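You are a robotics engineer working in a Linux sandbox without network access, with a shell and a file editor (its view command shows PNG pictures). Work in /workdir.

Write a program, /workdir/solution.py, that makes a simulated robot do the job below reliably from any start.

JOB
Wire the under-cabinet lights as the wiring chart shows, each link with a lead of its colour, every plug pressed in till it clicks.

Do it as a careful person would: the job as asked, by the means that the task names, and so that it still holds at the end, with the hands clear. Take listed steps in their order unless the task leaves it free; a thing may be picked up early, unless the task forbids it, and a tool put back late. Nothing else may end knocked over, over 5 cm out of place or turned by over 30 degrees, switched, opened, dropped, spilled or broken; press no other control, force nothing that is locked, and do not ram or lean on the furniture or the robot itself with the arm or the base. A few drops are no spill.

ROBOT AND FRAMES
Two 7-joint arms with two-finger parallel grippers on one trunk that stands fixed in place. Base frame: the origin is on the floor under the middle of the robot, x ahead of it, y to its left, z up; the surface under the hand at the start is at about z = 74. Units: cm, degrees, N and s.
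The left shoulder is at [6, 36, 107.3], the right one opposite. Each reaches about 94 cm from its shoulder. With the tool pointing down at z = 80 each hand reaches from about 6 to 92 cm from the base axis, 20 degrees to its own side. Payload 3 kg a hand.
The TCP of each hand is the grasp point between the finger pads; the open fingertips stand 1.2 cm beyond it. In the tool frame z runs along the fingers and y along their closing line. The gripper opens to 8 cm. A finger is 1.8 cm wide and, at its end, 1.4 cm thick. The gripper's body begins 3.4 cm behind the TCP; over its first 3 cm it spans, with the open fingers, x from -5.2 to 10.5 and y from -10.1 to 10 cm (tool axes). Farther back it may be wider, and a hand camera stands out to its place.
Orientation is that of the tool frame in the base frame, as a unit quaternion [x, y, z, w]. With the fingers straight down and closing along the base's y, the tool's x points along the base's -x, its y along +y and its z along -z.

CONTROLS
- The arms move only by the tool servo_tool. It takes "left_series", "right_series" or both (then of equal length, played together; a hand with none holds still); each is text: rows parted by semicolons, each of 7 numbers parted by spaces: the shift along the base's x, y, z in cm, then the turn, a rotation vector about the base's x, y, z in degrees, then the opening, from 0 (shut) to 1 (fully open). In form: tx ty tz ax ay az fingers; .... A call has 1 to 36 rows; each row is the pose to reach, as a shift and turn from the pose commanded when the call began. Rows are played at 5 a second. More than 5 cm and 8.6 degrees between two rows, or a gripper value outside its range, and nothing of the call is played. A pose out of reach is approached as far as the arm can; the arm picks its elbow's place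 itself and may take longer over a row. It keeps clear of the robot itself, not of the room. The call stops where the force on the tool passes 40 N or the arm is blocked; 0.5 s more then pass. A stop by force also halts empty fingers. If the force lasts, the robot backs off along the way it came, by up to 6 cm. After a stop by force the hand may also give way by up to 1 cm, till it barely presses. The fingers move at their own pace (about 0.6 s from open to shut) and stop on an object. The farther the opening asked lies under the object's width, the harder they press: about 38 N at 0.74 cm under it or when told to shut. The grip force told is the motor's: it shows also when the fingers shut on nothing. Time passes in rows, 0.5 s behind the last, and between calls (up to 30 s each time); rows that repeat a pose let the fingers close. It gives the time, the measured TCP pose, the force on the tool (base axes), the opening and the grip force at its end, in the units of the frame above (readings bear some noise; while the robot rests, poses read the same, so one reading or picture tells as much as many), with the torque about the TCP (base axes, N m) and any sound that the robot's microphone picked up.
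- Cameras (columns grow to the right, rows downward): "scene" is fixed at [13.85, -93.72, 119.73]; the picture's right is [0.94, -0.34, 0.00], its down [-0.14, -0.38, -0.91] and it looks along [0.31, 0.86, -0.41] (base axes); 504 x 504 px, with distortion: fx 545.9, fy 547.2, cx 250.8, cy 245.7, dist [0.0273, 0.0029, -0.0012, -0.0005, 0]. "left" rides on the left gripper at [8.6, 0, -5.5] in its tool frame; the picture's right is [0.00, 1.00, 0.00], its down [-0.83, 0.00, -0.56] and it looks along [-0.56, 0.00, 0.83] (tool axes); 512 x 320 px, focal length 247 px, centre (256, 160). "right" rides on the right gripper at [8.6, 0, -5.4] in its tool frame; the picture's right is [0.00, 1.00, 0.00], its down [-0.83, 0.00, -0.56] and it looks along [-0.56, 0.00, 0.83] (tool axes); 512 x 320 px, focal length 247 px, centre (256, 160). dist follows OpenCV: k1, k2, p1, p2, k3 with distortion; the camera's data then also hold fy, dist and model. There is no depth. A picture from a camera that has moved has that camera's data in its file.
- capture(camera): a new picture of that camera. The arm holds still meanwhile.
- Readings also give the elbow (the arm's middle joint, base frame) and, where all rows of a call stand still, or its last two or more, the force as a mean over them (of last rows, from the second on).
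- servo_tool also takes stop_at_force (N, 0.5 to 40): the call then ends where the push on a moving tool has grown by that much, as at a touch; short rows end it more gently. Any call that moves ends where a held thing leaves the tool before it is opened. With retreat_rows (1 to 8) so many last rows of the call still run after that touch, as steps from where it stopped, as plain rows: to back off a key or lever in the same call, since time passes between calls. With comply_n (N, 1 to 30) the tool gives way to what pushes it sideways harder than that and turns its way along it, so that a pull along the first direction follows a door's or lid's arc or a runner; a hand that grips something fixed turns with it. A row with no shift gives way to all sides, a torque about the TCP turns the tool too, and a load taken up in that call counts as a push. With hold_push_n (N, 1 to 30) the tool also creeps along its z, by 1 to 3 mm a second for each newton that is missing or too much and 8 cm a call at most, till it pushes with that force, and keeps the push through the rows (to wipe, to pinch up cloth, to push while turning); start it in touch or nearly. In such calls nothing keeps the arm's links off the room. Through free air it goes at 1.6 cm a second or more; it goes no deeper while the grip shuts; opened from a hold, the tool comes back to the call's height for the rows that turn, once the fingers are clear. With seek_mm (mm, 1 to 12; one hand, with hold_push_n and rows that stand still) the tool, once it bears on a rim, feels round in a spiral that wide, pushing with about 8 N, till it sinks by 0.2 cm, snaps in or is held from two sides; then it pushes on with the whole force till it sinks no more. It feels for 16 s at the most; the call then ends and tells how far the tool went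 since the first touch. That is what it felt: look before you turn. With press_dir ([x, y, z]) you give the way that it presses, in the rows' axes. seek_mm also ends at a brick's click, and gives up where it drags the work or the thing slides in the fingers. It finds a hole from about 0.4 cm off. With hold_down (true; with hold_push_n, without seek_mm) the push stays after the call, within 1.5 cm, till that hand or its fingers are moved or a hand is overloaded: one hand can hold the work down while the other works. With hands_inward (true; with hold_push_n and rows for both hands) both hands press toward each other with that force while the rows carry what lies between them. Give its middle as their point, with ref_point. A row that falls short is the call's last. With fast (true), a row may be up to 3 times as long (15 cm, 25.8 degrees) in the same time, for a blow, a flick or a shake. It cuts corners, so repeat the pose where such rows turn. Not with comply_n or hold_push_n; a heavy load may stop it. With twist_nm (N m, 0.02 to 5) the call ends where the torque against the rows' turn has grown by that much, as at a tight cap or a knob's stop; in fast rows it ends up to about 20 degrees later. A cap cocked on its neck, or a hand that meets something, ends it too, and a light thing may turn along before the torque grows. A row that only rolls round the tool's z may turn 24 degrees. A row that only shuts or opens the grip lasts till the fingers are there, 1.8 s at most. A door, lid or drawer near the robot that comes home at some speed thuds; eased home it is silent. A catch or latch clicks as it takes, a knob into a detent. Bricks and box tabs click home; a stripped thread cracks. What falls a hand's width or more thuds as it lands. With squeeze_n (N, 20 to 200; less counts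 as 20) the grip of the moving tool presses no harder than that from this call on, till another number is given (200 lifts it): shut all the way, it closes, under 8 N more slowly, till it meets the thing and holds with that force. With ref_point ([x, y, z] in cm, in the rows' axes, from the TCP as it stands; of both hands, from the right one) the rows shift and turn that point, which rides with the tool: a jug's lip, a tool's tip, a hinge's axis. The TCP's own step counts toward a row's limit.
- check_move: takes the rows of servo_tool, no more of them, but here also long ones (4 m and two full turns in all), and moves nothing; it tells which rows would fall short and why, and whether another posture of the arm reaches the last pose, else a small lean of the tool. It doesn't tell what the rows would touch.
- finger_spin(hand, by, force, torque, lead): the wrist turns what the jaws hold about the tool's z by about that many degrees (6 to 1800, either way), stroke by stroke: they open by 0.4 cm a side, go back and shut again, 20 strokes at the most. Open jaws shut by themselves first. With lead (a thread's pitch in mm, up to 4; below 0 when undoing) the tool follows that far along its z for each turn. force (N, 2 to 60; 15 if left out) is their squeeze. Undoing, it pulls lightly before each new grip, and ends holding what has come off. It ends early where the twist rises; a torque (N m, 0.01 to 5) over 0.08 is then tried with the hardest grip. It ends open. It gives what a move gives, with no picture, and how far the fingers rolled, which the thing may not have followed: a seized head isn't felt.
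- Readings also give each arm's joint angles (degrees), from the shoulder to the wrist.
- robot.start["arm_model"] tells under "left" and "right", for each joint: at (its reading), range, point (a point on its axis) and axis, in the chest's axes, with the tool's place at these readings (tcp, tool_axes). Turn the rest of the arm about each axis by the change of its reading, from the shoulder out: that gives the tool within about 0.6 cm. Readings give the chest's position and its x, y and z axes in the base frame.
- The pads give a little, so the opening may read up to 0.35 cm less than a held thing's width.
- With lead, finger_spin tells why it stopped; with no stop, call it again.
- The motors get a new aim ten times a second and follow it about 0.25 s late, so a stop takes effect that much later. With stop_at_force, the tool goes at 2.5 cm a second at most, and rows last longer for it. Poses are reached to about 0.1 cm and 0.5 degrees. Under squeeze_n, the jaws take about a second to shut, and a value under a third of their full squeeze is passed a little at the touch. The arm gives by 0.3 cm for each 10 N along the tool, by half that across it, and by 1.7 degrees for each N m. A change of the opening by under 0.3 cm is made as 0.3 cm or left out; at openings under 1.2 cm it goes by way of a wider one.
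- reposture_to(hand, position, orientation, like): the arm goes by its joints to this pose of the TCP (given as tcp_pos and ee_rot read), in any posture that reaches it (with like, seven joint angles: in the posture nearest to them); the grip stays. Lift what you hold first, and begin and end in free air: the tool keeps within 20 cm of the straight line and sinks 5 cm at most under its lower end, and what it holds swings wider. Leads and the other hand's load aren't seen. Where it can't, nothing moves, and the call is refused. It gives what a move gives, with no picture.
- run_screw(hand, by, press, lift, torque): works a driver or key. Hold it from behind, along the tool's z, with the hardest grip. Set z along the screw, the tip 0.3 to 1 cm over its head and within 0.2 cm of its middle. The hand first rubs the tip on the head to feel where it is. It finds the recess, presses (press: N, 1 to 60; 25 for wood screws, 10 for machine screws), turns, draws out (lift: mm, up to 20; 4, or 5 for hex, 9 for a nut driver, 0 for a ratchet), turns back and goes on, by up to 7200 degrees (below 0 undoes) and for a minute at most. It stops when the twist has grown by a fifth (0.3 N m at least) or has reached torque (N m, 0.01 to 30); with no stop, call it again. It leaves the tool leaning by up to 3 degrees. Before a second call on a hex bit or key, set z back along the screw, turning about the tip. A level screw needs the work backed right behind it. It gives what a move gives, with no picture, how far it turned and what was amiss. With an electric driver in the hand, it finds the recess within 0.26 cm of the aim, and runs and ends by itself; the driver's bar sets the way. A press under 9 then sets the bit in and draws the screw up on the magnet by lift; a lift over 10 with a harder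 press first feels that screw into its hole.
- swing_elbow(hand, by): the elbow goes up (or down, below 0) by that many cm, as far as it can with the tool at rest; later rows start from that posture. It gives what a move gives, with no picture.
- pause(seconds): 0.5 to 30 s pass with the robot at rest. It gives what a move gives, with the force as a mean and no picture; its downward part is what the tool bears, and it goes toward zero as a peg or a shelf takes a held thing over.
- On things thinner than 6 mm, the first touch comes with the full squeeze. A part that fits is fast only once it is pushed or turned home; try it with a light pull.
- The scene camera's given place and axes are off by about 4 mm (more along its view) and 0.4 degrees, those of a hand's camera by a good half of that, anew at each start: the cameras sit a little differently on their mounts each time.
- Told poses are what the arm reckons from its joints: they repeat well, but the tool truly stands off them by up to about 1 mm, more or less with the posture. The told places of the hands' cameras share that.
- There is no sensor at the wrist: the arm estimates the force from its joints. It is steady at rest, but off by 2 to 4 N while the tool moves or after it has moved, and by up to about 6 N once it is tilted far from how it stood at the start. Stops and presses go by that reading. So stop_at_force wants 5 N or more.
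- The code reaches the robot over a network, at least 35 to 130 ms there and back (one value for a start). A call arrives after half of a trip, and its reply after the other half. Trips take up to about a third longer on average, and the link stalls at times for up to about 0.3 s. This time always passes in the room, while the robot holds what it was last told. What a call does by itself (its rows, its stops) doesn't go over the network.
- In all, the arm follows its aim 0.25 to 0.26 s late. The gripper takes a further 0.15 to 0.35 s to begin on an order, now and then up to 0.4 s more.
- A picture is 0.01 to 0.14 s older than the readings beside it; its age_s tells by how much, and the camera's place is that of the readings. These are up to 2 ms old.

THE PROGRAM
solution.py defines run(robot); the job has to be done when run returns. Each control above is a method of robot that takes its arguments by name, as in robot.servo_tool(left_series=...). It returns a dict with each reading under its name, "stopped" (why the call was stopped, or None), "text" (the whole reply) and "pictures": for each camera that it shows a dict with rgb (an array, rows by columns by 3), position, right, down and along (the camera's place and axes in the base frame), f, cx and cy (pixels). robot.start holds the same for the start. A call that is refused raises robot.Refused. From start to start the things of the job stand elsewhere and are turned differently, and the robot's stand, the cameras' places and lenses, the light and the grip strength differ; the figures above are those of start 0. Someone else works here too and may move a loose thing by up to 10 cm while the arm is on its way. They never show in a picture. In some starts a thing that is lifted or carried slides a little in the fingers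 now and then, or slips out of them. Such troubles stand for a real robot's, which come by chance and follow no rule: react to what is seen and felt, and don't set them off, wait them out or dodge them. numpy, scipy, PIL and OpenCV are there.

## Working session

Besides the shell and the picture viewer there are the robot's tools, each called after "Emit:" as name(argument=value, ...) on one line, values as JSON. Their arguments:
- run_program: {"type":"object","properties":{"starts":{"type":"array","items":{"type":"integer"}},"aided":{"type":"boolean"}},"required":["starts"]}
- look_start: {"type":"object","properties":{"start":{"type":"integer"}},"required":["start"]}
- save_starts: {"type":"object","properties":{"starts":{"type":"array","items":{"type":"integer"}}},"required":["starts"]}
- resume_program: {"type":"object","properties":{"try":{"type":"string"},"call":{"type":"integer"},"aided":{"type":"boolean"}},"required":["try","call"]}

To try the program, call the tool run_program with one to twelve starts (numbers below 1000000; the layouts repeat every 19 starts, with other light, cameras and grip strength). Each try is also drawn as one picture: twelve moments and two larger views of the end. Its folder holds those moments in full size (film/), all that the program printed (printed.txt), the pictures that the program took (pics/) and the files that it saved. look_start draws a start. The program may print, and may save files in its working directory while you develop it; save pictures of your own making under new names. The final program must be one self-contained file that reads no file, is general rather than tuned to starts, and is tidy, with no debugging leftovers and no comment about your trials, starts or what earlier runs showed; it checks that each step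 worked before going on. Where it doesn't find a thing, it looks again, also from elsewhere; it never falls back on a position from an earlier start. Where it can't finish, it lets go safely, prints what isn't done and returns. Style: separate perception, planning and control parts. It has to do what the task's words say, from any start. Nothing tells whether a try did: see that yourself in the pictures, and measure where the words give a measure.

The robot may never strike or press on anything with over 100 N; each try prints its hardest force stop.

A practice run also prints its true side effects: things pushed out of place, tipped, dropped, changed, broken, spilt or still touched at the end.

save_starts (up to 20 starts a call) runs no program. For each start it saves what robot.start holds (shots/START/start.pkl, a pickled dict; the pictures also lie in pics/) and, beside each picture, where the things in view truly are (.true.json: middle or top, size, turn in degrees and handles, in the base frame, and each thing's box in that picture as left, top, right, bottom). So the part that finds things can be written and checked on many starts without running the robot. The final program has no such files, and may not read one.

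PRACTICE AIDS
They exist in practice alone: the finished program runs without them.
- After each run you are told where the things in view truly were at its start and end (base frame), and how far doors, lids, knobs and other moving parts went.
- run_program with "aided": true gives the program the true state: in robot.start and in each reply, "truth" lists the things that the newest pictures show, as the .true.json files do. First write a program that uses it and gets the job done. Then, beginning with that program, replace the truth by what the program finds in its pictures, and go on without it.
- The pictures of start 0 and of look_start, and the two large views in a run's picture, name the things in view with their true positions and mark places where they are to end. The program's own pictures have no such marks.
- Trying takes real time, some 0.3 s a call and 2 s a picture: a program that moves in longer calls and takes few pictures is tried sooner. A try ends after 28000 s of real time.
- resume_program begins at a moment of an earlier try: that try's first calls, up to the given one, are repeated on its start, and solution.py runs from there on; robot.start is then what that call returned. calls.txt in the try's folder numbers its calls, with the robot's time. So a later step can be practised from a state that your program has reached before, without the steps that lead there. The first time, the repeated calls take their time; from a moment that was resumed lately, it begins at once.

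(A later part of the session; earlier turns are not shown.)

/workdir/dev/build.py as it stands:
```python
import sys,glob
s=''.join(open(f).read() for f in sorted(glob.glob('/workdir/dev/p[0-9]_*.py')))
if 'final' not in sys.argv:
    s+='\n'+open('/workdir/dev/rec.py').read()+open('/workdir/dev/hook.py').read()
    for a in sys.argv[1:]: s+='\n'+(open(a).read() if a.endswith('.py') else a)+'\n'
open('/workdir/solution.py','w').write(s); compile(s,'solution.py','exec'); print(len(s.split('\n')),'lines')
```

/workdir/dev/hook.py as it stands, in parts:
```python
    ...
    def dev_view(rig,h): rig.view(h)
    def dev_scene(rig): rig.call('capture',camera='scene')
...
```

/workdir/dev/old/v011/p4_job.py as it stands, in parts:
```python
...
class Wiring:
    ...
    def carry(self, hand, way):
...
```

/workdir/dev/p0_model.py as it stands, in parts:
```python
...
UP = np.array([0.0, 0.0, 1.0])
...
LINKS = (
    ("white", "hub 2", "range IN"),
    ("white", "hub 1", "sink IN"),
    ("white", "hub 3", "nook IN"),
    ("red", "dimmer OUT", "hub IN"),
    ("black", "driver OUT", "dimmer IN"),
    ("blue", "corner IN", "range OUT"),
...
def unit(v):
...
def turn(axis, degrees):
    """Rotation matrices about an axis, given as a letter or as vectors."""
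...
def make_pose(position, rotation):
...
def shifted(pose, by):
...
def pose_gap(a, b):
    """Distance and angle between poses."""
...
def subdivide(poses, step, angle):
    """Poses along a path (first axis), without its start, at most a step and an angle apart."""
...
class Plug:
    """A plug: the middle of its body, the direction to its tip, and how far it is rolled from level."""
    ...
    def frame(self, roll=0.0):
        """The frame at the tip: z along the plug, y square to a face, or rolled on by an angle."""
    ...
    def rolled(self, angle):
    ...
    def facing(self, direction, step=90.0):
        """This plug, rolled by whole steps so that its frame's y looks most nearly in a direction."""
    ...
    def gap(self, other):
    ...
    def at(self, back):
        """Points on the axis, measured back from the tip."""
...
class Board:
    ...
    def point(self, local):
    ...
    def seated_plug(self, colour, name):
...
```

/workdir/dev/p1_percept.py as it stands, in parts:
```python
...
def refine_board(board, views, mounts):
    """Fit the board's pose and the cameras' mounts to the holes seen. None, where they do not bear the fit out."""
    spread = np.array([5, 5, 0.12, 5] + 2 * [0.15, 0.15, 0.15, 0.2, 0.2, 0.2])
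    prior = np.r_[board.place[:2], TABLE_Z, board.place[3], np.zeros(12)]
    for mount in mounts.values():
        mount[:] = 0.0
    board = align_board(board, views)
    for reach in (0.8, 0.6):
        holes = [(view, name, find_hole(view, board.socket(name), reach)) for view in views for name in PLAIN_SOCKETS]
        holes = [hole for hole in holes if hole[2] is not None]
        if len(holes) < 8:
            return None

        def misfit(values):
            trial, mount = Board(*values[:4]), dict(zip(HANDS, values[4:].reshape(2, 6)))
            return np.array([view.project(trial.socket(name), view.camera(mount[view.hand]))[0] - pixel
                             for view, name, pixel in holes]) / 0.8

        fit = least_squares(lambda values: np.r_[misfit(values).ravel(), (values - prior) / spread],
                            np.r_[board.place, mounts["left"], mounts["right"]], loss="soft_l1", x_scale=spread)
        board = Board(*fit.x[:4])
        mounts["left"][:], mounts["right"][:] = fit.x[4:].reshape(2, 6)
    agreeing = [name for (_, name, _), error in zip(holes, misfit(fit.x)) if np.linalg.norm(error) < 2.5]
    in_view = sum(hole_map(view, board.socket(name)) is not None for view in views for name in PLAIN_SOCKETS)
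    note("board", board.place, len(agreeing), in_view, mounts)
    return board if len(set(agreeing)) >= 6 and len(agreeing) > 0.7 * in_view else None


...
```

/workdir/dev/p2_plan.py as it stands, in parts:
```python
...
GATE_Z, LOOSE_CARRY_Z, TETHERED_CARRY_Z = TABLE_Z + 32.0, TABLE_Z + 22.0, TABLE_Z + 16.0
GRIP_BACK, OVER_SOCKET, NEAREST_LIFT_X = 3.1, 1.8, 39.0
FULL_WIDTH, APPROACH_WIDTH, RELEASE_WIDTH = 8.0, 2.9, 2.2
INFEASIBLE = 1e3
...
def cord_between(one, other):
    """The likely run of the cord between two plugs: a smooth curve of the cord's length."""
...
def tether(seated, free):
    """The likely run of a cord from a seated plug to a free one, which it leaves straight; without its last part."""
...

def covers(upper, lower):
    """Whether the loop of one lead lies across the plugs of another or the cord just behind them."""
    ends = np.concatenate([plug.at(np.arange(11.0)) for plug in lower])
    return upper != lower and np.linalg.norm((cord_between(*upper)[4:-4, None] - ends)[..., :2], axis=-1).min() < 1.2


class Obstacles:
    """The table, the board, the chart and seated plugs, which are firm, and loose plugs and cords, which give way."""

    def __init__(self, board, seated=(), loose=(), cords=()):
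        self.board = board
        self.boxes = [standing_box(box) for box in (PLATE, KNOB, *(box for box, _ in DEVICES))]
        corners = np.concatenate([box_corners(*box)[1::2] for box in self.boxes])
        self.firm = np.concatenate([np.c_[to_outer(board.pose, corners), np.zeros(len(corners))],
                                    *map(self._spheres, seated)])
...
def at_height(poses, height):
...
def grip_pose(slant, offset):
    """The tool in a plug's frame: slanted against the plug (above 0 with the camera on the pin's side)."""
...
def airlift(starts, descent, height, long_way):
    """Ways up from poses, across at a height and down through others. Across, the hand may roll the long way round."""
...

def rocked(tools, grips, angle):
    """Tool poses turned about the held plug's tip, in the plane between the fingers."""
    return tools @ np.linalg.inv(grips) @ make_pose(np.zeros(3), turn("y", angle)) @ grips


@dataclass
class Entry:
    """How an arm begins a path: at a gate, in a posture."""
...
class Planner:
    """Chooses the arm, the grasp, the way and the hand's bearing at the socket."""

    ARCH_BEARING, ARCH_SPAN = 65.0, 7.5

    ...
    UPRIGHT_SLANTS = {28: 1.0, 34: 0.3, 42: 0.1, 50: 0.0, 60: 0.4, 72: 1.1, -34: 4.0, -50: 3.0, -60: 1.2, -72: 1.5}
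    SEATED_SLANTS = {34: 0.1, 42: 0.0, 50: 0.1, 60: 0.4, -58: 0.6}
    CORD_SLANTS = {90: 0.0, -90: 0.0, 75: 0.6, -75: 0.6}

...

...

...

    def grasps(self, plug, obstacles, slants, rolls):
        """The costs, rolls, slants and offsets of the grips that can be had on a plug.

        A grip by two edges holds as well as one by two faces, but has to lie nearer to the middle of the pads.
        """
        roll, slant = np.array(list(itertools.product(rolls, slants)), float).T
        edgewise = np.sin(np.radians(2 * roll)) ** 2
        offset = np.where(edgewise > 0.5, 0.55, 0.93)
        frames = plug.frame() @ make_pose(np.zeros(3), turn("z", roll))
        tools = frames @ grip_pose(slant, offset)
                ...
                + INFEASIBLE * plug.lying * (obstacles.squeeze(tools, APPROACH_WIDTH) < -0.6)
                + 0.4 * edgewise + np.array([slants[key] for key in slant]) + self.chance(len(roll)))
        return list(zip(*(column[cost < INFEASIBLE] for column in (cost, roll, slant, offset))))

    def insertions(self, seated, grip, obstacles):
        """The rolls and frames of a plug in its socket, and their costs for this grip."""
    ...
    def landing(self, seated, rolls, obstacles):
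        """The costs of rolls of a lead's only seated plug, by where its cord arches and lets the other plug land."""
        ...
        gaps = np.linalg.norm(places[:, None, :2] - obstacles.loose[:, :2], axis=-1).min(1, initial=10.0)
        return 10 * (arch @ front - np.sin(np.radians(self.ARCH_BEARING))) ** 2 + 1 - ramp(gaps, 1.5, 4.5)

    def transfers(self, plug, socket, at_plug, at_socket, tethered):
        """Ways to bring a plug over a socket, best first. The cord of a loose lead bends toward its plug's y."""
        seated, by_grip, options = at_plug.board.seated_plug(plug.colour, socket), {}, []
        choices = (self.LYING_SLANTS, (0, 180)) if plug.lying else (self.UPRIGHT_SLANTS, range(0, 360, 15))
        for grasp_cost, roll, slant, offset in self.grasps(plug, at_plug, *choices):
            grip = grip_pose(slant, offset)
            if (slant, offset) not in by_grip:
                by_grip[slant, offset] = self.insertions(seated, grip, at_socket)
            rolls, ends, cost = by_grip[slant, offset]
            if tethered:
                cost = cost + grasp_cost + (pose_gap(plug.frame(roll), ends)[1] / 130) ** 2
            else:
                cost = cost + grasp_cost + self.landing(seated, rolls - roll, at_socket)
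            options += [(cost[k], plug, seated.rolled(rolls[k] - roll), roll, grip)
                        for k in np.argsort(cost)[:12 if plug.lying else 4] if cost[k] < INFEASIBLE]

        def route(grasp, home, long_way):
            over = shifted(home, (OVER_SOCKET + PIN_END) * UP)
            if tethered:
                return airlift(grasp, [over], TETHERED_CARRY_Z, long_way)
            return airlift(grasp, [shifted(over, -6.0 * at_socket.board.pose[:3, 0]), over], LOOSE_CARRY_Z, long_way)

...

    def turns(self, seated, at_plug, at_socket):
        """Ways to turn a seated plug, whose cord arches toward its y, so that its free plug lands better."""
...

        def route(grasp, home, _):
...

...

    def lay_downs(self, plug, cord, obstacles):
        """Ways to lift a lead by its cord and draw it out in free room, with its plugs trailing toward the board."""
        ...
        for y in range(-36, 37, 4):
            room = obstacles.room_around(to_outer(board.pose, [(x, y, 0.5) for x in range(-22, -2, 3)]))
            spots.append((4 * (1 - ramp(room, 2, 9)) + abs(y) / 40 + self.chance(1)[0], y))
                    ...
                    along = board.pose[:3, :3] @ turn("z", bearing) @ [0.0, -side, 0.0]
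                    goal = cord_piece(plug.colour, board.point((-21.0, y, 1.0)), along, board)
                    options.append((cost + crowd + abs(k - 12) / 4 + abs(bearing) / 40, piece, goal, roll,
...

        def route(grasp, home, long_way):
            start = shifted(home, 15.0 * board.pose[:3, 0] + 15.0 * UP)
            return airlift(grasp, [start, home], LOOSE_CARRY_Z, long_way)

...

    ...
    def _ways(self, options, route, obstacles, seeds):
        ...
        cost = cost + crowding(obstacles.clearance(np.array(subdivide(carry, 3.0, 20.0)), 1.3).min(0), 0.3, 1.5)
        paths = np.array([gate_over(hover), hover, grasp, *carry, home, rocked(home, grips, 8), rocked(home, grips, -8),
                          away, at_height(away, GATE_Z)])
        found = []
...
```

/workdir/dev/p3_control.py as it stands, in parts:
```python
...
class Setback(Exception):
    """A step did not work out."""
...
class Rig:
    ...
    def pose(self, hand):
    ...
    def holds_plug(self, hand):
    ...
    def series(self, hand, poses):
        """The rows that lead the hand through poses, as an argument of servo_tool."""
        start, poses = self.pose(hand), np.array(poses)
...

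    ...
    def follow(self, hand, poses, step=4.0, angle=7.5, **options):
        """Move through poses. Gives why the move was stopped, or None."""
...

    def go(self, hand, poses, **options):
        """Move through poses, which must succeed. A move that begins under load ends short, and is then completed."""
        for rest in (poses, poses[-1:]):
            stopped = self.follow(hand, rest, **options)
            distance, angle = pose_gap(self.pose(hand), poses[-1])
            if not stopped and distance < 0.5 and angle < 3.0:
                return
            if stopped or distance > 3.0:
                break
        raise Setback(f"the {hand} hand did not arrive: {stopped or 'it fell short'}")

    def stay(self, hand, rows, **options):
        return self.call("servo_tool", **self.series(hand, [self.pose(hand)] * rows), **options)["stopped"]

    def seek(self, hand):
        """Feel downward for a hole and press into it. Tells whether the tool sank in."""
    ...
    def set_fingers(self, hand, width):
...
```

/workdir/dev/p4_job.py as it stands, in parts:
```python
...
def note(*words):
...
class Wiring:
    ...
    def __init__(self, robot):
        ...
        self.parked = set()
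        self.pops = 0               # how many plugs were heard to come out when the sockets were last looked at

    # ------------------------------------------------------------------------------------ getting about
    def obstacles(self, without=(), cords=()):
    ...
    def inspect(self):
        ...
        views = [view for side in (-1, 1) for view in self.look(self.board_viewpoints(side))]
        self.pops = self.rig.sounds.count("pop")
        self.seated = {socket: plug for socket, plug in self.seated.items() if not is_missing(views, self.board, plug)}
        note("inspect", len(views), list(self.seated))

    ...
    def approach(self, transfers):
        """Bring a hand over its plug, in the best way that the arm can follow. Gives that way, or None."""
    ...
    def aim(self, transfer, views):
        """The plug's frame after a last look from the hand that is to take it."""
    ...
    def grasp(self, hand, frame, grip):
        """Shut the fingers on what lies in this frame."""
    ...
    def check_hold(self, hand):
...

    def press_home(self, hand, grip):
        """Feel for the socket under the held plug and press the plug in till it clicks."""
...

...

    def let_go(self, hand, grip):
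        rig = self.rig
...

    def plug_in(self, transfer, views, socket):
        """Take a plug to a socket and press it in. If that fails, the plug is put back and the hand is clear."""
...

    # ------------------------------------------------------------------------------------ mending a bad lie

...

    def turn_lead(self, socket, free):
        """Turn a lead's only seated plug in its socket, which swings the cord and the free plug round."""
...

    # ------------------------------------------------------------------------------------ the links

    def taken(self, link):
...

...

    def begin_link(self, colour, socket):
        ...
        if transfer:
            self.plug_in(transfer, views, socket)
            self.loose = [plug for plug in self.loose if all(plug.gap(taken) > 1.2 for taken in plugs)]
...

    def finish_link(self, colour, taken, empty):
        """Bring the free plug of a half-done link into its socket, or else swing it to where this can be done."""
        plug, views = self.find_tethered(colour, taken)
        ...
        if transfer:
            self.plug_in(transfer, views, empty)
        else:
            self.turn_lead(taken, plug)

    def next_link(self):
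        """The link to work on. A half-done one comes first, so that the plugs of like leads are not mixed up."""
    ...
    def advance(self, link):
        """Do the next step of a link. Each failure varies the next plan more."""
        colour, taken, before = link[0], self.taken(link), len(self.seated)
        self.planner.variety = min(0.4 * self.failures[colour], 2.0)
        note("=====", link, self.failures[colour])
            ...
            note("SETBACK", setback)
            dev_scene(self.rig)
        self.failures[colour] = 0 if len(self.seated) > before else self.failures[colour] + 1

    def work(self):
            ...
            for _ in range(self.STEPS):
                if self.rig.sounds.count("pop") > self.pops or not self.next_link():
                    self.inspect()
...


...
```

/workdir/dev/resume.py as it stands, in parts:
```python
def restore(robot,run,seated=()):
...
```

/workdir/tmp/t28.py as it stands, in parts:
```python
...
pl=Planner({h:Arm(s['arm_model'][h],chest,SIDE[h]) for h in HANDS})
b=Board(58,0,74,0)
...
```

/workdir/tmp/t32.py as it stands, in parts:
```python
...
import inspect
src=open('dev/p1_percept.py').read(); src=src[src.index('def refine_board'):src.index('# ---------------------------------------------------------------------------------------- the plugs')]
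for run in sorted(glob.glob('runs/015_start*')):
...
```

```bash
cd /workdir && python - <<'E'
import re
def sub(path,a,b,count=1):
    s=open(path).read(); assert s.count(a)>=1,(path,a[:60]); assert count!=1 or s.count(a)==1,(a[:60],s.count(a)); open(path,'w').write(s.replace(a,b))
def cut(path,a,b,new=''):
    s=open(path).read(); i=s.index(a); j=s.index(b,i); open(path,'w').write(s[:i]+new+s[j:])
P1,P2,P3,P4=['dev/'+n for n in ('p1_percept.py','p2_plan.py','p3_control.py','p4_job.py')]
sub(P1,'[5, 5, 0.12, 5]','[5, 5, 0.03, 5]')
cut(P2,'def covers(upper','class Obstacles','''def covers(upper, lower):
    """Whether a lead lies on another: where two cross, the cord that its plug holds up runs over the other's loop."""
    legs = np.concatenate([plug.at(np.arange(11.0)) for plug in upper])
    return upper != lower and np.linalg.norm((cord_between(*lower)[4:-4, None] - legs)[..., :2], axis=-1).min() < 1.2


''')
cut(P2,'def rocked(','@dataclass\nclass Entry')
sub(P2,'''*carry, home, rocked(home, grips, 8), rocked(home, grips, -8),
                          away, at_height(away, GATE_Z)])''','''*carry, home, away, at_height(away, GATE_Z)])''')
sub(P2,'    SEATED_SLANTS = {34: 0.1, 42: 0.0, 50: 0.1, 60: 0.4, -58: 0.6}\n','')
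cut(P2,'    def turns(self','    def lay_downs')
cut(P2,'    def grasps(self','        frames = plug.frame() @ make_pose(np.zeros(3), turn("z", roll))','''    def grasps(self, plug, obstacles, slants, rolls):
        """The costs, rolls, slants and offsets of the grips that can be had on a plug.

        A grip by two edges is less sure than one by two faces, and has to lie nearer to the middle of the pads.
        """
        roll, slant = np.array(list(itertools.product(rolls, slants)), float).T
        edgewise = np.sin(np.radians(2 * roll)) ** 2
        offset = np.where(edgewise > 0.5, EDGE_OFFSET, FACE_OFFSET)
''')
sub(P2,'+ 0.4 * edgewise +','+ edgewise ** 2 +')
sub(P2,'FULL_WIDTH, APPROACH','FACE_OFFSET, EDGE_OFFSET = 0.93, 0.55\nFULL_WIDTH, APPROACH')
cut(P2,'    def transfers(self','        def route(grasp, home, long_way):\n            over','''    def transfers(self, plug, socket, at_plug, at_socket, tethered):
        """Ways to bring a plug over a socket, best first. Unless it is tethered, its cord bends toward its y."""
        seated, by_grip, options = at_plug.board.seated_plug(plug.colour, socket), {}, []
        if plug.lying:
            plug = plug.rolled(90 * round(plug.roll / 90) - plug.roll)
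        choices = (self.LYING_SLANTS, range(0, 360, 90)) if plug.lying else (self.UPRIGHT_SLANTS, range(0, 360, 15))
        for grasp_cost, roll, slant, offset in self.grasps(plug, at_plug, *choices):
            grip = grip_pose(slant, offset)
            if (slant, offset) not in by_grip:
                by_grip[slant, offset] = self.insertions(seated, grip, at_socket)
            rolls, ends, cost = by_grip[slant, offset]
            held = roll if offset == EDGE_OFFSET else 90 * round(roll / 90)     # the pads turn the faces their way
            if tethered:
                cost = cost + grasp_cost + (pose_gap(plug.frame(roll), ends)[1] / 130) ** 2
            else:
                cost = cost + grasp_cost + self.landing(seated, rolls - held, at_socket)
            options += [(cost[k], plug.rolled(roll - held), seated.rolled(rolls[k] - held), held, grip)
                        for k in np.argsort(cost)[:12 if plug.lying else 4] if cost[k] < INFEASIBLE]

''')
sub(P2,'board.point((-21.0, y, 1.0))','board.point((-25.0, y, 1.0))')
sub(P2,'for x in range(-22, -2, 3)]','for x in range(-26, -2, 3)]')
sub(P2,'''            start = shifted(home, 15.0 * board.pose[:3, 0] + 15.0 * UP)
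            return airlift(grasp, [start, home], LOOSE_CARRY_Z, long_way)''','''            arc = [shifted(home, back * board.pose[:3, 0] + up * UP) for back, up in ((19, 18), (9, 15), (3, 8), (0, 0))]
            return airlift(grasp, arc, LOOSE_CARRY_Z, long_way)''')

cut(P3,'    def go(self','    def stay(self','''    def go(self, hand, poses, **options):
        """Move through poses, which must succeed. A move that begins under load ends short, and is then completed."""
        for rest, within in ((poses, 0.25), (poses[-1:], 0.6)):
            stopped = self.follow(hand, rest, **options)
            distance, angle = pose_gap(self.pose(hand), poses[-1])
            if not stopped and distance < within and angle < 3.0:
                return
            if stopped or distance > 3.0:
                break
        raise Setback(f"the {hand} hand did not arrive: {stopped or 'it fell short'}")

''')

cut(P4,'    def press_home(self','    def let_go(self','''    def find_socket(self, hand, over, inward):
        """Feel for the socket under the held plug, and push the plug into it."""
        rig, width, snaps = self.rig, self.rig.width(hand), self.rig.sounds.count("snap")
        for offset in (0.0, -0.7, 0.7):
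            if offset:
                rig.go(hand, [at_height(rig.pose(hand), over[2, 3]), shifted(over, offset * inward)], step=1.0)
            sank = rig.seek(hand)
            note("seek", offset, (rig.pose(hand)[:3, 3] - over[:3, 3]).round(2), "turned", pose_gap(rig.pose(hand), over)[1].round(1), "w", rig.width(hand), sank, rig.sounds.count("snap") > snaps)
            if rig.sounds.count("snap") > snaps:
                return
            if abs(rig.width(hand) - width) > 0.2:
                raise Setback("the plug has slipped in the fingers")
            if sank:
                return
        raise Setback("the plug does not find its socket")

    def press_home(self, hand, grip):
        """Press the held plug in till it clicks. One that stops short stands in its socket, and is gripped anew."""
        rig, over, snaps = self.rig, self.rig.pose(hand), self.rig.sounds.count("snap")
        inward = -np.sign(grip[0, 3]) * (over @ np.linalg.inv(grip))[:3, 0]
        self.find_socket(hand, over, inward)
        for deeper in (0.15, 0.35, 0.0):
            if rig.sounds.count("snap") == snaps:
                anew = shifted(over, deeper * inward - (OVER_SOCKET + 0.25) * UP)
                rig.set_fingers(hand, RELEASE_WIDTH)
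                rig.go(hand, [anew], step=0.4, angle=2.0)
                rig.set_fingers(hand, 0.0)
                self.check_hold(hand)
                rig.follow(hand, [shifted(anew, -2.6 * UP)], step=0.12, stop_at_force=34)
                note("regrip", deeper, (rig.pose(hand)[:3, 3] - over[:3, 3]).round(2), rig.readings[hand + "_wrist_torque"], rig.sounds.count("snap") > snaps)
        if rig.sounds.count("snap") == snaps:
            raise Setback("the plug does not go home")

    def put_back(self, hand, way):
        """Carry a held plug back along the way that it came."""
        way = subdivide([way[0], *way], 1.0, 6.0)
        distance, angle = pose_gap(self.rig.pose(hand), np.array(way))
        back = way[np.argmin(distance + angle / 10)::-1]
        if len(back) < 3 or not self.rig.follow(hand, back[:-2], step=2.5):
            self.rig.follow(hand, back[-2:], step=0.5, stop_at_force=8)

''')
cut(P4,'    def plug_in(self','    # ------------------------------------------------------------------------------------ mending','''    def plug_in(self, transfer, frame, socket):
        """Take the plug in this frame to a socket and press it in. If that fails, it is put back. The hand ends clear."""
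        rig, hand, way = self.rig, transfer.entry.hand, []
        try:
            self.grasp(hand, frame, transfer.grip)
            self.check_hold(hand)
            way = [rig.pose(hand), shifted(rig.pose(hand), 2.0 * UP), *transfer.carry[1:]]
            rig.go(hand, way[1:2], step=0.4)
            self.check_hold(hand)
            self.loose = [plug for plug in self.loose if plug.gap(transfer.plug) > 1.2]
            self.seated.pop(socket, None)
            rig.go(hand, way[2:], step=2.5)
            self.check_hold(hand)
            dev_view(self.rig, hand)
            self.press_home(hand, transfer.grip)
            self.seated[socket] = transfer.goal
        except Setback:
            if way and rig.holds_plug(hand):
                self.put_back(hand, way)
            raise
        finally:
            self.let_go(hand, transfer.grip)

''')
cut(P4,'    def turn_lead(self','    # ------------------------------------------------------------------------------------ the links','''    def reseat(self, socket, free):
        """Pull a lead's only seated plug, lift the lead and plug it in again, so that its free plug lands anew."""
        seated, self.inspection_due = self.seated[socket], True
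        if free:
            seated = seated.facing(unit((free.centre - seated.centre) * [1, 1, 0]) + 0.5 * seated.frame()[:3, 1])
        free = free or Plug(seated.colour, seated.centre + 7 * seated.frame()[:3, 1] - 4 * UP, seated.axis)
        note("RESEAT", seated.frame()[:3, 1].round(2))
        transfer = self.approach(self.planner.transfers(
            seated, socket, self.obstacles([seated, free], [tether(seated, free)[4:]]), self.obstacles([seated, free]), False))
        if not transfer:
            raise Setback("no way is found to take the lead")
        self.plug_in(transfer, transfer.frame, socket)
        self.loose = [plug for plug in self.loose if plug.gap(free) > 1.2]

''')
sub(P4,'self.plug_in(transfer, views, socket)','self.plug_in(transfer, self.aim(transfer, views), socket)')
sub(P4,'self.plug_in(transfer, views, empty)','self.plug_in(transfer, self.aim(transfer, views), empty)')
sub(P4,'self.turn_lead(taken, plug)','self.reseat(taken, plug)')
sub(P4,'or else swing it to where this can be done','or else let it land where this can be done')
sub(P4,'''        self.pops = 0               # how many plugs were heard to come out when the sockets were last looked at
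''','''        self.inspection_due = False
''')
sub(P4,'''        self.pops = self.rig.sounds.count("pop")
''','''        self.inspection_due = False
''')
sub(P4,'''        colour, taken, before = link[0], self.taken(link), len(self.seated)
''','''        colour, taken, before, pops = link[0], self.taken(link), len(self.seated), self.rig.sounds.count("pop")
''')
sub(P4,'''            dev_scene(self.rig)
''','''            dev_scene(self.rig)
        self.inspection_due |= self.rig.sounds.count("pop") > pops
''')
sub(P4,'if self.rig.sounds.count("pop") > self.pops or not self.next_link():','if self.inspection_due or not self.next_link():')
E
grep -n "rocked\|turns\|SEATED" dev/p*.py; python dev/build.py dev/resume.py; cat tmp/t29.py | head -40
```

```text
1682 lines
exec(open('/workdir/tmp/t28.py').read().split("if __name__")[0])
ob=Obstacles(b)
def show(tag,T,t):
    x=T[0] if T else None
    print(tag,len(T),'%.1fs'%(time.time()-t),*([x.entry.hand,'%.2f'%x.entry.cost,'slant %.0f'%np.degrees(np.arctan2(-x.grip[0, 2], x.grip[2, 2])),x.grip[0,3],'end z',x.carry[-1][:3,2],'goal y',x.goal.frame()[:3,1],'goal',x.goal.centre] if T else []),flush=True)
for y,yaw in ((-30,0),(-10,40),(20,-60),(35,170)):
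    ax=turn('z',yaw)@[1,0,0]; c=b.point((-10,y,.65)); l=np.cross(UP,ax)
    p=Plug('white',c,ax); q=Plug('white',c+4.5*l,ax)
    t=time.time(); show('loose',pl.transfers(p.facing(l),'hub 2',Obstacles(b,[],[q]),ob,False),t)
    cord=cord_between(p,q)[:21].copy(); cord[:,2]=74.23
    t=time.time(); show('lay',pl.lay_downs(p,cord,ob),t)
for sock in ('hub 2','corner IN','driver OUT'):
  for d in ([0,1,0],[1,0,0],[-.5,-.86,0],[-1,0,0]):
    A=b.seated_plug('white',sock).facing(np.array(d,float),1.)
    bes=Plug('white',A.centre+7*A.frame()[:3,1]-4*UP,A.axis)
    t=time.time(); show('turn %s %s'%(sock,d),pl.turns(A,Obstacles(b,[],[],[cord_between(A,bes)[3:]]),ob),t)
print(ob.clearance(make_pose([50,0,80],DOWN),1.3))
```

```bash
cd /workdir && sed -i 's/shifted(anew, -2.6 \* UP)/shifted(anew, -3.4 * UP)/' dev/p4_job.py && sed -n 1,22p tmp/t28.py && cat > tmp/t35.py <<'E'
exec(open('/workdir/tmp/t28.py').read().split("if __name__")[0])
def show(tag,T,t):
    x=T[0] if T else None
    print(tag,len(T),'%.1fs'%(time.time()-t),*([x.entry.hand,'%.2f'%x.entry.cost,'slant %.0f'%np.degrees(np.arctan2(-x.grip[0, 2], x.grip[2, 2])),x.grip[0,3],'grasp z',x.hover[:3,2],'end z',x.carry[-1][:3,2],'goal y',x.goal.frame()[:3,1]] if T else []),flush=True)
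order=['hub 2','range IN','hub 1','sink IN','hub 3','nook IN','dimmer OUT','hub IN','driver OUT','dimmer IN','corner IN']
for sock in ('hub 2','hub 1','hub 3','dimmer OUT','driver OUT','corner IN'):
  S=[b.seated_plug('white',n) for n in order[:order.index(sock)]]
  C=[cord_between(S[i],S[i+1]) for i in range(0,len(S),2)]
  for d in ([0,1,0],[1,0,0],[-.77,-.64,0],[-1,0,0]):
    A=b.seated_plug('white',sock).facing(np.array(d,float),1.)
    free=Plug('white',A.centre+7*A.frame()[:3,1]-4*UP,A.axis)
    t=time.time(); show('%s %s'%(sock,d),pl.transfers(A,sock,Obstacles(b,S,[],C+[tether(A,free)[4:]]),Obstacles(b,S,[],C),False),t)
E
python tmp/t35.py
```

```text
exec(open('/workdir/dev/load.py').read())
s=pickle.load(open('shots/0/start.pkl','rb'))
chest=make_pose(s['chest position'],np.array(s['chest axes']).T)
pl=Planner({h:Arm(s['arm_model'][h],chest,SIDE[h]) for h in HANDS})
b=Board(58,0,74,0)
def mk(col,sock,side,beta,r=7.5,tilt=50,daz=-6,roll=47):
    az=np.radians(beta+daz); be=np.radians(beta); t=np.radians(tilt)
    c=b.socket(sock)+[-r*np.sin(be),side*r*np.cos(be),0]; c[2]=74+0.1+2.3*np.cos(t)
    return Plug(col,c,np.array([-np.cos(az)*np.sin(t),-side*np.sin(az)*np.sin(t),-np.cos(t)]),roll if side<0 else 90-roll)
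def case(k,done):
    col,a,c=LINKS[k]; seated={n:b.seated_plug(LINKS[j][0],n) for j in done for n in LINKS[j][1:]}
    cords=[cord_between(seated[u],seated[v]) for _,u,v in LINKS if u in seated and v in seated]
    seated[a]=b.seated_plug(col,a)
    for sg in (1,-1):
      out=[]
      for beta in (35,45,55,65,75,90):
        f=mk(col,a,sg,beta)
        T=pl.transfers(f,c,Obstacles(b,seated.values(),[],cords+[tether(seated[a],f)]),Obstacles(b,seated.values(),[],cords),True)
        out.append('%d: '%beta+('%2d %.1f s%d'%(len(T),T[0].entry.cost,np.round(np.degrees(np.arctan2(-T[0].grip[0, 2], T[0].grip[2, 2])))) if T else '--'))
      print(c,done,sg,' | '.join(out),flush=True)
if __name__=='__main__':
  case(0,[]); case(1,[0]); case(1,[0,3]); case(0,[3]); case(5,[0,1,2])
hub 2 [0, 1, 0] 47 3.0s left 1.17 slant 42 0.93 grasp z [ 0.65  0.17 -0.74] end z [ 0.33  0.58 -0.74] goal y [-0.87  0.5   0.  ]
hub 2 [1, 0, 0] 53 3.1s right 1.71 slant 34 0.93 grasp z [-0.    0.56 -0.83] end z [ 0.28 -0.48 -0.83] goal y [-0.87 -0.5   0.  ]
hub 2 [-0.77, -0.64, 0] 63 3.1s left 1.15 slant 42 0.93 grasp z [ 0.28 -0.61 -0.74] end z [ 0.43 -0.51 -0.74] goal y [-0.77 -0.64  0.  ]
hub 2 [-1, 0, 0] 46 2.8s right 1.63 slant 42 0.93 grasp z [-0.17  0.65 -0.74] end z [ 0.33  0.58 -0.74] goal y [-0.87  0.5   0.  ]
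hub 1 [0, 1, 0] 29 2.8s right 4.52 slant -72 -0.55 grasp z [ 0.82 -0.48 -0.31] end z [ 0.95  0.   -0.31] goal y [-0.5   0.87  0.  ]
hub 1 [1, 0, 0] 27 3.1s left 2.59 slant 34 0.93 grasp z [ 0.54 -0.14 -0.83] end z [-0.43 -0.36 -0.83] goal y [-0.77 -0.64  0.  ]
hub 1 [-0.77, -0.64, 0] 66 3.0s left 1.07 slant 50 0.93 grasp z [ 0.49 -0.59 -0.64] end z [ 0.38 -0.66 -0.64] goal y [-0.87 -0.5   0.  ]
hub 1 [-1, 0, 0] 41 2.9s left 1.89 slant 34 0.93 grasp z [-0.14 -0.54 -0.83] end z [ 0.28 -0.48 -0.83] goal y [-0.87 -0.5   0.  ]
hub 3 [0, 1, 0] 55 3.0s left 1.29 slant 42 0.93 grasp z [ 0.65  0.17 -0.74] end z [ 0.43  0.51 -0.74] goal y [-0.77  0.64  0.  ]
hub 3 [1, 0, 0] 38 3.3s right 3.42 slant 34 0.93 grasp z [ 0.54  0.14 -0.83] end z [-0.36  0.43 -0.83] goal y [-0.64  0.77  0.  ]
hub 3 [-0.77, -0.64, 0] 34 3.1s left 3.49 slant -72 -0.93 grasp z [ 0.86  0.4  -0.31] end z [ 0.89  0.33 -0.31] goal y [-0.94 -0.34  0.  ]
hub 3 [-1, 0, 0] 45 3.2s right 1.83 slant 34 0.93 grasp z [ 0.    0.56 -0.83] end z [ 0.19  0.53 -0.83] goal y [-0.94  0.34  0.  ]
dimmer OUT [0, 1, 0] 56 3.0s left 2.28 slant 42 0.93 grasp z [ 0.65  0.17 -0.74] end z [ 0.33  0.58 -0.74] goal y [-0.87  0.5   0.  ]
dimmer OUT [1, 0, 0] 31 2.6s left 3.64 slant 28 0.93 grasp z [ 0.   -0.47 -0.88] end z [ 0.23  0.41 -0.88] goal y [-0.87  0.5   0.  ]
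dimmer OUT [-0.77, -0.64, 0] 40 2.9s left 2.15 slant 42 0.93 grasp z [ 0.28 -0.61 -0.74] end z [ 0.33 -0.58 -0.74] goal y [-0.87 -0.5   0.  ]
dimmer OUT [-1, 0, 0] 43 2.9s left 3.12 slant 28 0.93 grasp z [ 0.   -0.47 -0.88] end z [ 0.08 -0.46 -0.88] goal y [-0.98 -0.17  0.  ]
driver OUT [0, 1, 0] 56 2.9s right 1.25 slant 42 0.93 grasp z [ 0.65  0.17 -0.74] end z [ 0.33  0.58 -0.74] goal y [-0.87  0.5   0.  ]
driver OUT [1, 0, 0] 23 2.7s left 1.95 slant 42 0.93 grasp z [ 0.17 -0.65 -0.74] end z [ 0.33  0.58 -0.74] goal y [-0.87  0.5   0.  ]
driver OUT [-0.77, -0.64, 0] 36 2.5s left 0.95 slant 50 0.93 grasp z [ 0.49 -0.59 -0.64] end z [ 0.49 -0.59 -0.64] goal y [-0.77 -0.64  0.  ]
driver OUT [-1, 0, 0] 40 2.5s left 1.16 slant 42 0.93 grasp z [-0.17 -0.65 -0.74] end z [ 0.33 -0.58 -0.74] goal y [-0.87 -0.5   0.  ]
corner IN [0, 1, 0] 22 2.6s right 1.36 slant 42 0.93 grasp z [ 0.65  0.17 -0.74] end z [ 0.33  0.58 -0.74] goal y [-0.87  0.5   0.  ]
corner IN [1, 0, 0] 28 2.7s right 1.42 slant 42 0.93 grasp z [-0.    0.67 -0.74] end z [ 0.33 -0.58 -0.74] goal y [-0.87 -0.5   0.  ]
corner IN [-0.77, -0.64, 0] 51 2.9s right 1.80 slant 34 0.93 grasp z [-0.36  0.43 -0.83] end z [ 0.19  0.53 -0.83] goal y [-0.94  0.34  0.  ]
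corner IN [-1, 0, 0] 40 2.8s right 1.13 slant 42 0.93 grasp z [-0.17  0.65 -0.74] end z [ 0.33  0.58 -0.74] goal y [-0.87  0.5   0.  ]
```

```bash
cd /workdir && python dev/land.py 015 | grep "hub [12]" | cut -c1-130
```

```text
55 hub 1      r 2.67 sl -65 side -1 hand x  0.69 beta  40 -> r  6.6 beta  50 az  121 tilt 43 | right 3.59 slant 34 srrrrrrrrsrrrrr
55 hub 2      r 2.69 sl -65 side -1 hand x  0.69 beta  40 -> r  7.7 beta  42 az  126 tilt 51 | right 3.8 slant 34 S
58 hub 1      r 3.6 sl -65 side -1 hand x  0.58 beta  50 -> r  7.9 beta  56 az  134 tilt 49 | right 2.72 slant 34 S
50 hub 2      l 2.54 sl -58 side  1 hand x  0.65 beta  40 -> r  7.7 beta  46 az  131 tilt 52 | left 3.66 slant 34 S
52 hub 2      l 3.33 sl -58 side  1 hand x  0.65 beta  40 -> r  8.8 beta  49 az  118 tilt 52 | left 2.57 slant 34 S
57 hub 1      r 2.56 sl -58 side -1 hand x  0.65 beta  40 -> r  7.9 beta  48 az  129 tilt 52 | TURN 
57 hub 2      l 2.55 sl -58 side  1 hand x  0.65 beta  40 -> r  8.4 beta  46 az  124 tilt 51 | left 2.63 slant 34 S
58 hub 2      l 2.54 sl -58 side  1 hand x  0.65 beta  40 -> r  7.8 beta  47 az  129 tilt 52 | left 3.23 slant 34 S
60 hub 1      r 2.54 sl -58 side -1 hand x  0.65 beta  40 -> r  7.8 beta  45 az  126 tilt 51 | right 3.45 slant 34 S
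61 hub 1      r 2.6 sl -58 side -1 hand x  0.65 beta  40 -> r  8.0 beta  46 az  127 tilt 52 | right 2.93 slant 34 S
51 hub 2      l 2.82 sl -58 side  1 hand x  0.55 beta  50 -> r  7.9 beta  52 az  131 tilt 51 | left 2.43 slant 34 S
52 hub 1      r 3.17 sl -58 side -1 hand x  0.55 beta  50 -> r  8.3 beta  52 az  129 tilt 52 | right 3.02 slant 34 sssrrrrr
53 hub 2      r 2.63 sl -58 side -1 hand x  0.55 beta  50 -> r  7.9 beta  52 az  133 tilt 52 | TURN 
54 hub 1      r 2.61 sl -58 side -1 hand x  0.55 beta  50 -> r  8.0 beta  40 az  130 tilt 47 | right 2.39 slant 34 S
54 hub 2      r 2.61 sl -58 side -1 hand x  0.55 beta  50 -> r  8.1 beta  47 az  131 tilt 51 | right 3.03 slant 34 S
56 hub 1      l 2.51 sl  40 side -1 hand x  0.49 beta  40 -> r  7.4 beta  48 az  133 tilt 50 | right 2.99 slant 34 S
59 hub 1      l 2.47 sl  40 side -1 hand x  0.41 beta  50 -> r  7.6 beta  48 az  136 tilt 50 | right 3.1 slant 34 S
59 hub 2      l 2.35 sl  40 side -1 hand x  0.32 beta  60 -> r  9.1 beta  55 az  131 tilt 51 | right 2.69 slant 34 sR
60 hub 2      l 2.22 sl  40 side -1 hand x  0.32 beta  60 -> r  8.2 beta  53 az  137 tilt 52 | right 4.72 slant 34 S
61 hub 2      l 2.29 sl  40 side -1 hand x  0.32 beta  60 -> r  8.6 beta  58 az  135 tilt 51 | right 2.37 slant 34 srrrrR
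50 hub 1      l 2.7 sl  40 side  1 hand x -0.22 beta  70 -> r  9.5 beta 102 az   25 tilt 33 | right 1.94 slant 34 sR
51 hub 1      l 2.81 sl  40 side  1 hand x -0.22 beta  70 -> r  9.7 beta  98 az   21 tilt 37 | right 2.0 slant 34 srrrrR
56 hub 2      r 2.32 sl  40 side  1 hand x  0.22 beta  70 -> r  9.1 beta  53 az  136 tilt 45 | left 1.92 slant 34 S
```

```bash
cd /workdir && sed -i 's/ARCH_BEARING, ARCH_SPAN = 65.0, 7.5/ARCH_BEARING, ARCH_SPAN = 68.0, 7.5/; s/return 10 \* (arch @ front/return 15 * (arch @ front/' dev/p2_plan.py && cat >> dev/resume.py <<'E'
def carry_on(robot,run,seated,steps=60):
    w=restore(robot,run)
    for col,sock,y in seated: w.seated[sock]=w.board.seated_plug(col,sock).facing(np.array([y[0],y[1],0.]),1.0)
    w.survey_due=True; w.locate_board=lambda:None; w.STEPS=steps
    return w
E
python dev/build.py dev/resume.py "def _run(r):
    w=carry_on(r,'015_start53',[('white','hub 2',(-.77,-.64))],1); w.reseat('hub 2',None); w.work()"
```

```text
1690 lines
```

Emit:
resume_program(try="015_start53", call=50, aided=true)

```text
start 53: the program ran to its end; ended at 220 s after 58 calls; force stops 0; side effects: none; picture: runs/020_start53/film.png
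truly, at the start (base frame, cm): black link lead middle [37.2, 40.4, 74.3]; black barrel plug middle [45.8, 41.9, 74.6], turned -95.0 degrees; black barrel plug middle [45.4, 37.4, 74.6], turned -95.0 degrees; red link lead middle [40.7, 25.7, 74.3]; red barrel plug middle [48.7, 29.1, 74.6], turned -82.0 degrees; red barrel plug middle [49.4, 24.6, 74.6], turned -82.0 degrees; white link lead middle [45.3, 14.1, 74.3]; white barrel plug middle [53.9, 15.4, 74.6], turned -96.0 degrees; white barrel plug middle [53.4, 10.9, 74.6], turned -96.0 degrees; white link lead middle [47.0, -3.5, 74.3]; white barrel plug middle [55.4, -1.0, 74.6], turned -88.0 degrees; white barrel plug middle [55.5, -5.5, 74.6], turned -88.0 degrees; white link lead middle [42.4, -18.0, 74.3]; white barrel plug middle [50.6, -21.1, 74.6], turned -125.0 degrees; white barrel plug middle [48.0, -24.8, 74.6], turned -125.0 degrees; blue link lead middle [47.1, -11.1, 74.3]
truly, at the end (base frame, cm): black link lead middle [37.2, 40.4, 74.3]; black barrel plug middle [45.8, 41.9, 74.6], turned -95.0 degrees; black barrel plug middle [45.4, 37.4, 74.6], turned -95.0 degrees; red link lead middle [40.7, 25.7, 74.3]; red barrel plug middle [48.7, 29.1, 74.6], turned -82.0 degrees; red barrel plug middle [49.4, 24.6, 74.6], turned -82.0 degrees; white link lead middle [45.3, 14.1, 74.3]; white barrel plug middle [53.9, 15.4, 74.6], turned -96.0 degrees; white barrel plug middle [53.4, 10.9, 74.6], turned -96.0 degrees; white link lead middle [69.4, 3.7, 83.9]; white barrel plug middle [71.9, -1.0, 79.2], turned 91.0 degrees; white barrel plug middle [63.8, 3.4, 79.9], turned 29.0 degrees; white link lead middle [42.4, -18.0, 74.3]; white barrel plug middle [50.6, -21.1, 74.6], turned -125.0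 degrees; white barrel plug middle [48.0, -24.8, 74.6], turned -125.0 degrees; blue link lead middle [47.1, -11.1, 74.3]
Not done: the white link between hub 1 and sink IN.
Not done: the white link between hub 3 and nook IN.
Not done: the red link between dimmer OUT and hub IN.
Not done: the black link between driver OUT and dimmer IN.
Not done: the blue link between corner IN and range OUT.
```

```bash
cd /workdir && python dev/tr.py 020_start53 | grep -v "near" | cut -c1-220;  sed -n 1,45p runs/020_start53/trace.txt | sed -E "s/ q \[[^]]*\]//; s/servo_tool //" | cut -c1-170
```

```text
[0 #None] RESEAT [-0.77 -0.64  0.  ]
[3 #None] transfer left 1.2 slant 42 offset 0.93 droll 180 grasp z [ 0.43 -0.51 -0.74] end z [ 0.33 -0.58 -0.74] 57 goal y [-0.87 -0.5   0.  ]
[8] } t=115/20 [63.37, 4.15, 82.74] w 1.22 F [0.4, 0.5, -2.1] q [-91, -64, 115, 116, 127, 52, -99]  heard: pop
[11 #0] seek 0.0 [ 0.05  0.05 -2.72] turned 1.6 w 1.22 True True
[31 #6] ===== ('white', 'hub 2', 'range IN') 0
[42 #10] free [([-4.9, -6.4, 1.5], [-0.65, 0.55, -0.52], -33, 0.99), ([-6.7, 5.0, 0.7], [1.0, -0.1, 0.0], 3, 0.99), ([-6.2, 9.4, 0.7], [0.99, -0.11, 0.02], -6, 0.95), ([-12.2, -18.8, 6.3], [-0.31, 0.85, 0.42], 40, 0.59)]
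[42 #10] truth white barrel plug [55.2, -0.5, 75.5] yaw 65.0 tilt 58 | err [ 0.13 -0.01  0.26] mine az 139 tilt 58
[45 #10] transfer left 2.86 slant 34 offset 0.93 droll 180 grasp z [-0.21  0.41 -0.89] end z [ 0.56  0.   -0.83] 45 goal y [-0. -1.  0.]
[47 #11] hover [ 0.01 -0.01 -0.03] [ 0.01 -0.01 -0.01] 0.99 0.99 1.0
[47 #11] truth white barrel plug [55.2, -0.5, 75.5] yaw 65.0 tilt 58 | err [ 0.13 -0.02  0.23] mine az 139 tilt 57
[54 #12] seek 0.0 [-0.4   0.   -2.87] turned 2.7 w 1.22 True True
RESEAT [-0.77 -0.64  0.  ]
  1 reposture_to {'hand': 'right', 'position': [32.0, -62.0, 112.0], 'orientation': [0.4, 0.9, 0.0, 0.0], 'like': [-45.0, -25.0, 0.0, 140.0, 0.0, 60.0, 0.0]} t=104/9 [31.
  2 reposture_to {'hand': 'left', 'position': [58.0, 10.4, 106.0], 'orientation': [0.4, 0.8, -0.2, 0.3], 'like': [-66.0, -51.6, 78.6, 133.0, 98.4, 61.4, -85.5]} t=107/11 
  3 check_move {'left_series': '12 rows'} every row is in reach
transfer left 1.2 slant 42 offset 0.93 droll 180 grasp z [ 0.43 -0.51 -0.74] end z [ 0.33 -0.58 -0.74] 57 goal y [-0.87 -0.5   0.  ]
  4 {'left_series': '6 rows'} t=109/13 [58.08, 10.52, 84.35] w 7.99 F [1.3, 0.7, -0.3] 
  5 {'left_series': '4 rows'} t=110/13 [61.69, 6.16, 81.84] w 2.92 F [1.2, 1.4, 0.4] 
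    near [63.9, 3.4, 79.8] yaw 39.0 tilt 0 in tool [-1.29 -0.09  3.87]
  6 {'left_series': '6 rows', 'stop_at_force': 8} t=112/15 [63.31, 4.16, 80.73] w 2.92 F [1.2, 1.1, -0.3] 
    near [63.9, 3.4, 79.8] yaw 39.0 tilt 0 in tool [-0.09 -0.04  1.33]
  7 {'left_series': '4 rows'} t=114/17 [63.32, 4.16, 80.73] w 1.22 F [1.5, 1.0, -0.2] 
    near [63.9, 3.4, 79.8] yaw 39.0 tilt 0 in tool [-0.09 -0.05  1.33]
  8 {'left_series': '5 rows'} t=115/20 [63.37, 4.15, 82.74] w 1.22 F [0.4, 0.5, -2.1]  heard: pop
    near [63.9, 3.4, 81.8] yaw 39.0 tilt 0 in tool [-0.05 -0.08  1.31]
  9 {'left_series': '21 rows'} t=120/32 [63.41, 4.23, 83.43] w 1.22 F [1.0, 0.3, -0.5] 
    near [63.8, 3.4, 82.5] yaw 29.0 tilt 1 in tool [-0.06 -0.07  1.3 ]
  10 capture left #0
    near [63.8, 3.4, 82.5] yaw 29.0 tilt 1 in tool [-0.06 -0.07  1.3 ]
  11 {'left_series': '3 rows', 'hold_push_n': 25, 'seek_mm': 6, 'press_dir': [0, 0, -1]} t=125/44 [63.46, 4.28, 80.71] w 1.22 F [0.9, 1.3, -0.2] STOP stopped in row 3 (le
    near [63.9, 3.4, 79.8] yaw 29.0 tilt 1 in tool [-0.09 -0.05  1.34]
seek 0.0 [ 0.05  0.05 -2.72] turned 1.6 w 1.22 True True
  12 {'left_series': '4 rows'} t=127/45 [63.46, 4.28, 80.71] w 2.24 F [1.1, 1.2, -0.3] 
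    near [63.9, 3.4, 79.8] yaw 29.0 tilt 1 in tool [-0.09 -0.05  1.34]
  13 {'left_series': '5 rows', 'stop_at_force': 12} t=130/48 [60.78, 9.05, 82.92] w 2.24 F [0.4, 0.2, -0.8] 
  14 {'left_series': '7 rows'} t=132/49 [57.99, 9.12, 106.02] w 2.24 F [0.6, 0.1, 0.1] 
  15 reposture_to {'hand': 'left', 'position': [55.7, -16.7, 106.0], 'orientation': [0.2, 1.0, -0.0, 0.1], 'like': [-79.3, -57.0, 99.8, 85.7, 57.5, 70.2, -5.6]} t=135/51 
  16 check_move {'left_series': '4 rows'} every row is in reach
  17 {'left_series': '3 rows'} t=136/53 [55.65, -16.72, 94.07] w 7.99 F [0.6, 0.7, 1.1] 
  18 capture left #1
  19 {'left_series': '7 rows'} t=139/55 [57.63, -17.53, 95.29] w 7.99 F [0.1, 0.1, -0.6] 
  20 capture left #2
  21 {'left_series': '7 rows'} t=141/57 [54.39, 6.82, 93.18] w 7.99 F [1.0, 0.8, -0.1] 
  22 capture left #3
  23 {'left_series': '4 rows'} t=142/58 [54.39, 6.88, 106.13] w 7.99 F [0.7, 1.0, -1.1] 
  24 reposture_to {'hand': 'left', 'position': [55.7, 28.5, 106.0], 'orientation': [-0.2, 1.0, 0.0, 0.1], 'like': [109.5, 48.9, -107.7, 134.0, 48.5, 59.0, 0.4]} t=148/62 
  25 check_move {'left_series': '4 rows'} every row is in reach
  26 {'left_series': '3 rows'} t=150/64 [55.79, 28.49, 94.04] w 7.99 F [1.5, 0.5, 0.9] 
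  27 capture left #4
  28 {'left_series': '7 rows'} t=152/65 [57.71, 29.45, 95.32] w 7.99 F [0.9, -0.1, -0.2] 
  29 capture left #5
  30 {'left_series': '7 rows'} t=154/68 [54.39, 5.02, 93.25] w 7.99 F [1.2, 1.2, -0.2] 
  31 capture left #6
inspect 6 ['hub 2']
===== ('white', 'hub 2', 'range IN') 0
  32 {'left_series': '4 rows'} t=156/69 [54.39, 5.09, 105.99] w 7.99 F [1.0, 0.5, -1.1] 
```

```bash
cd /workdir && mkdir -p dev/old/v021 && cp dev/p?_*.py dev/old/v021/ && python dev/build.py
```

```text
1669 lines
```

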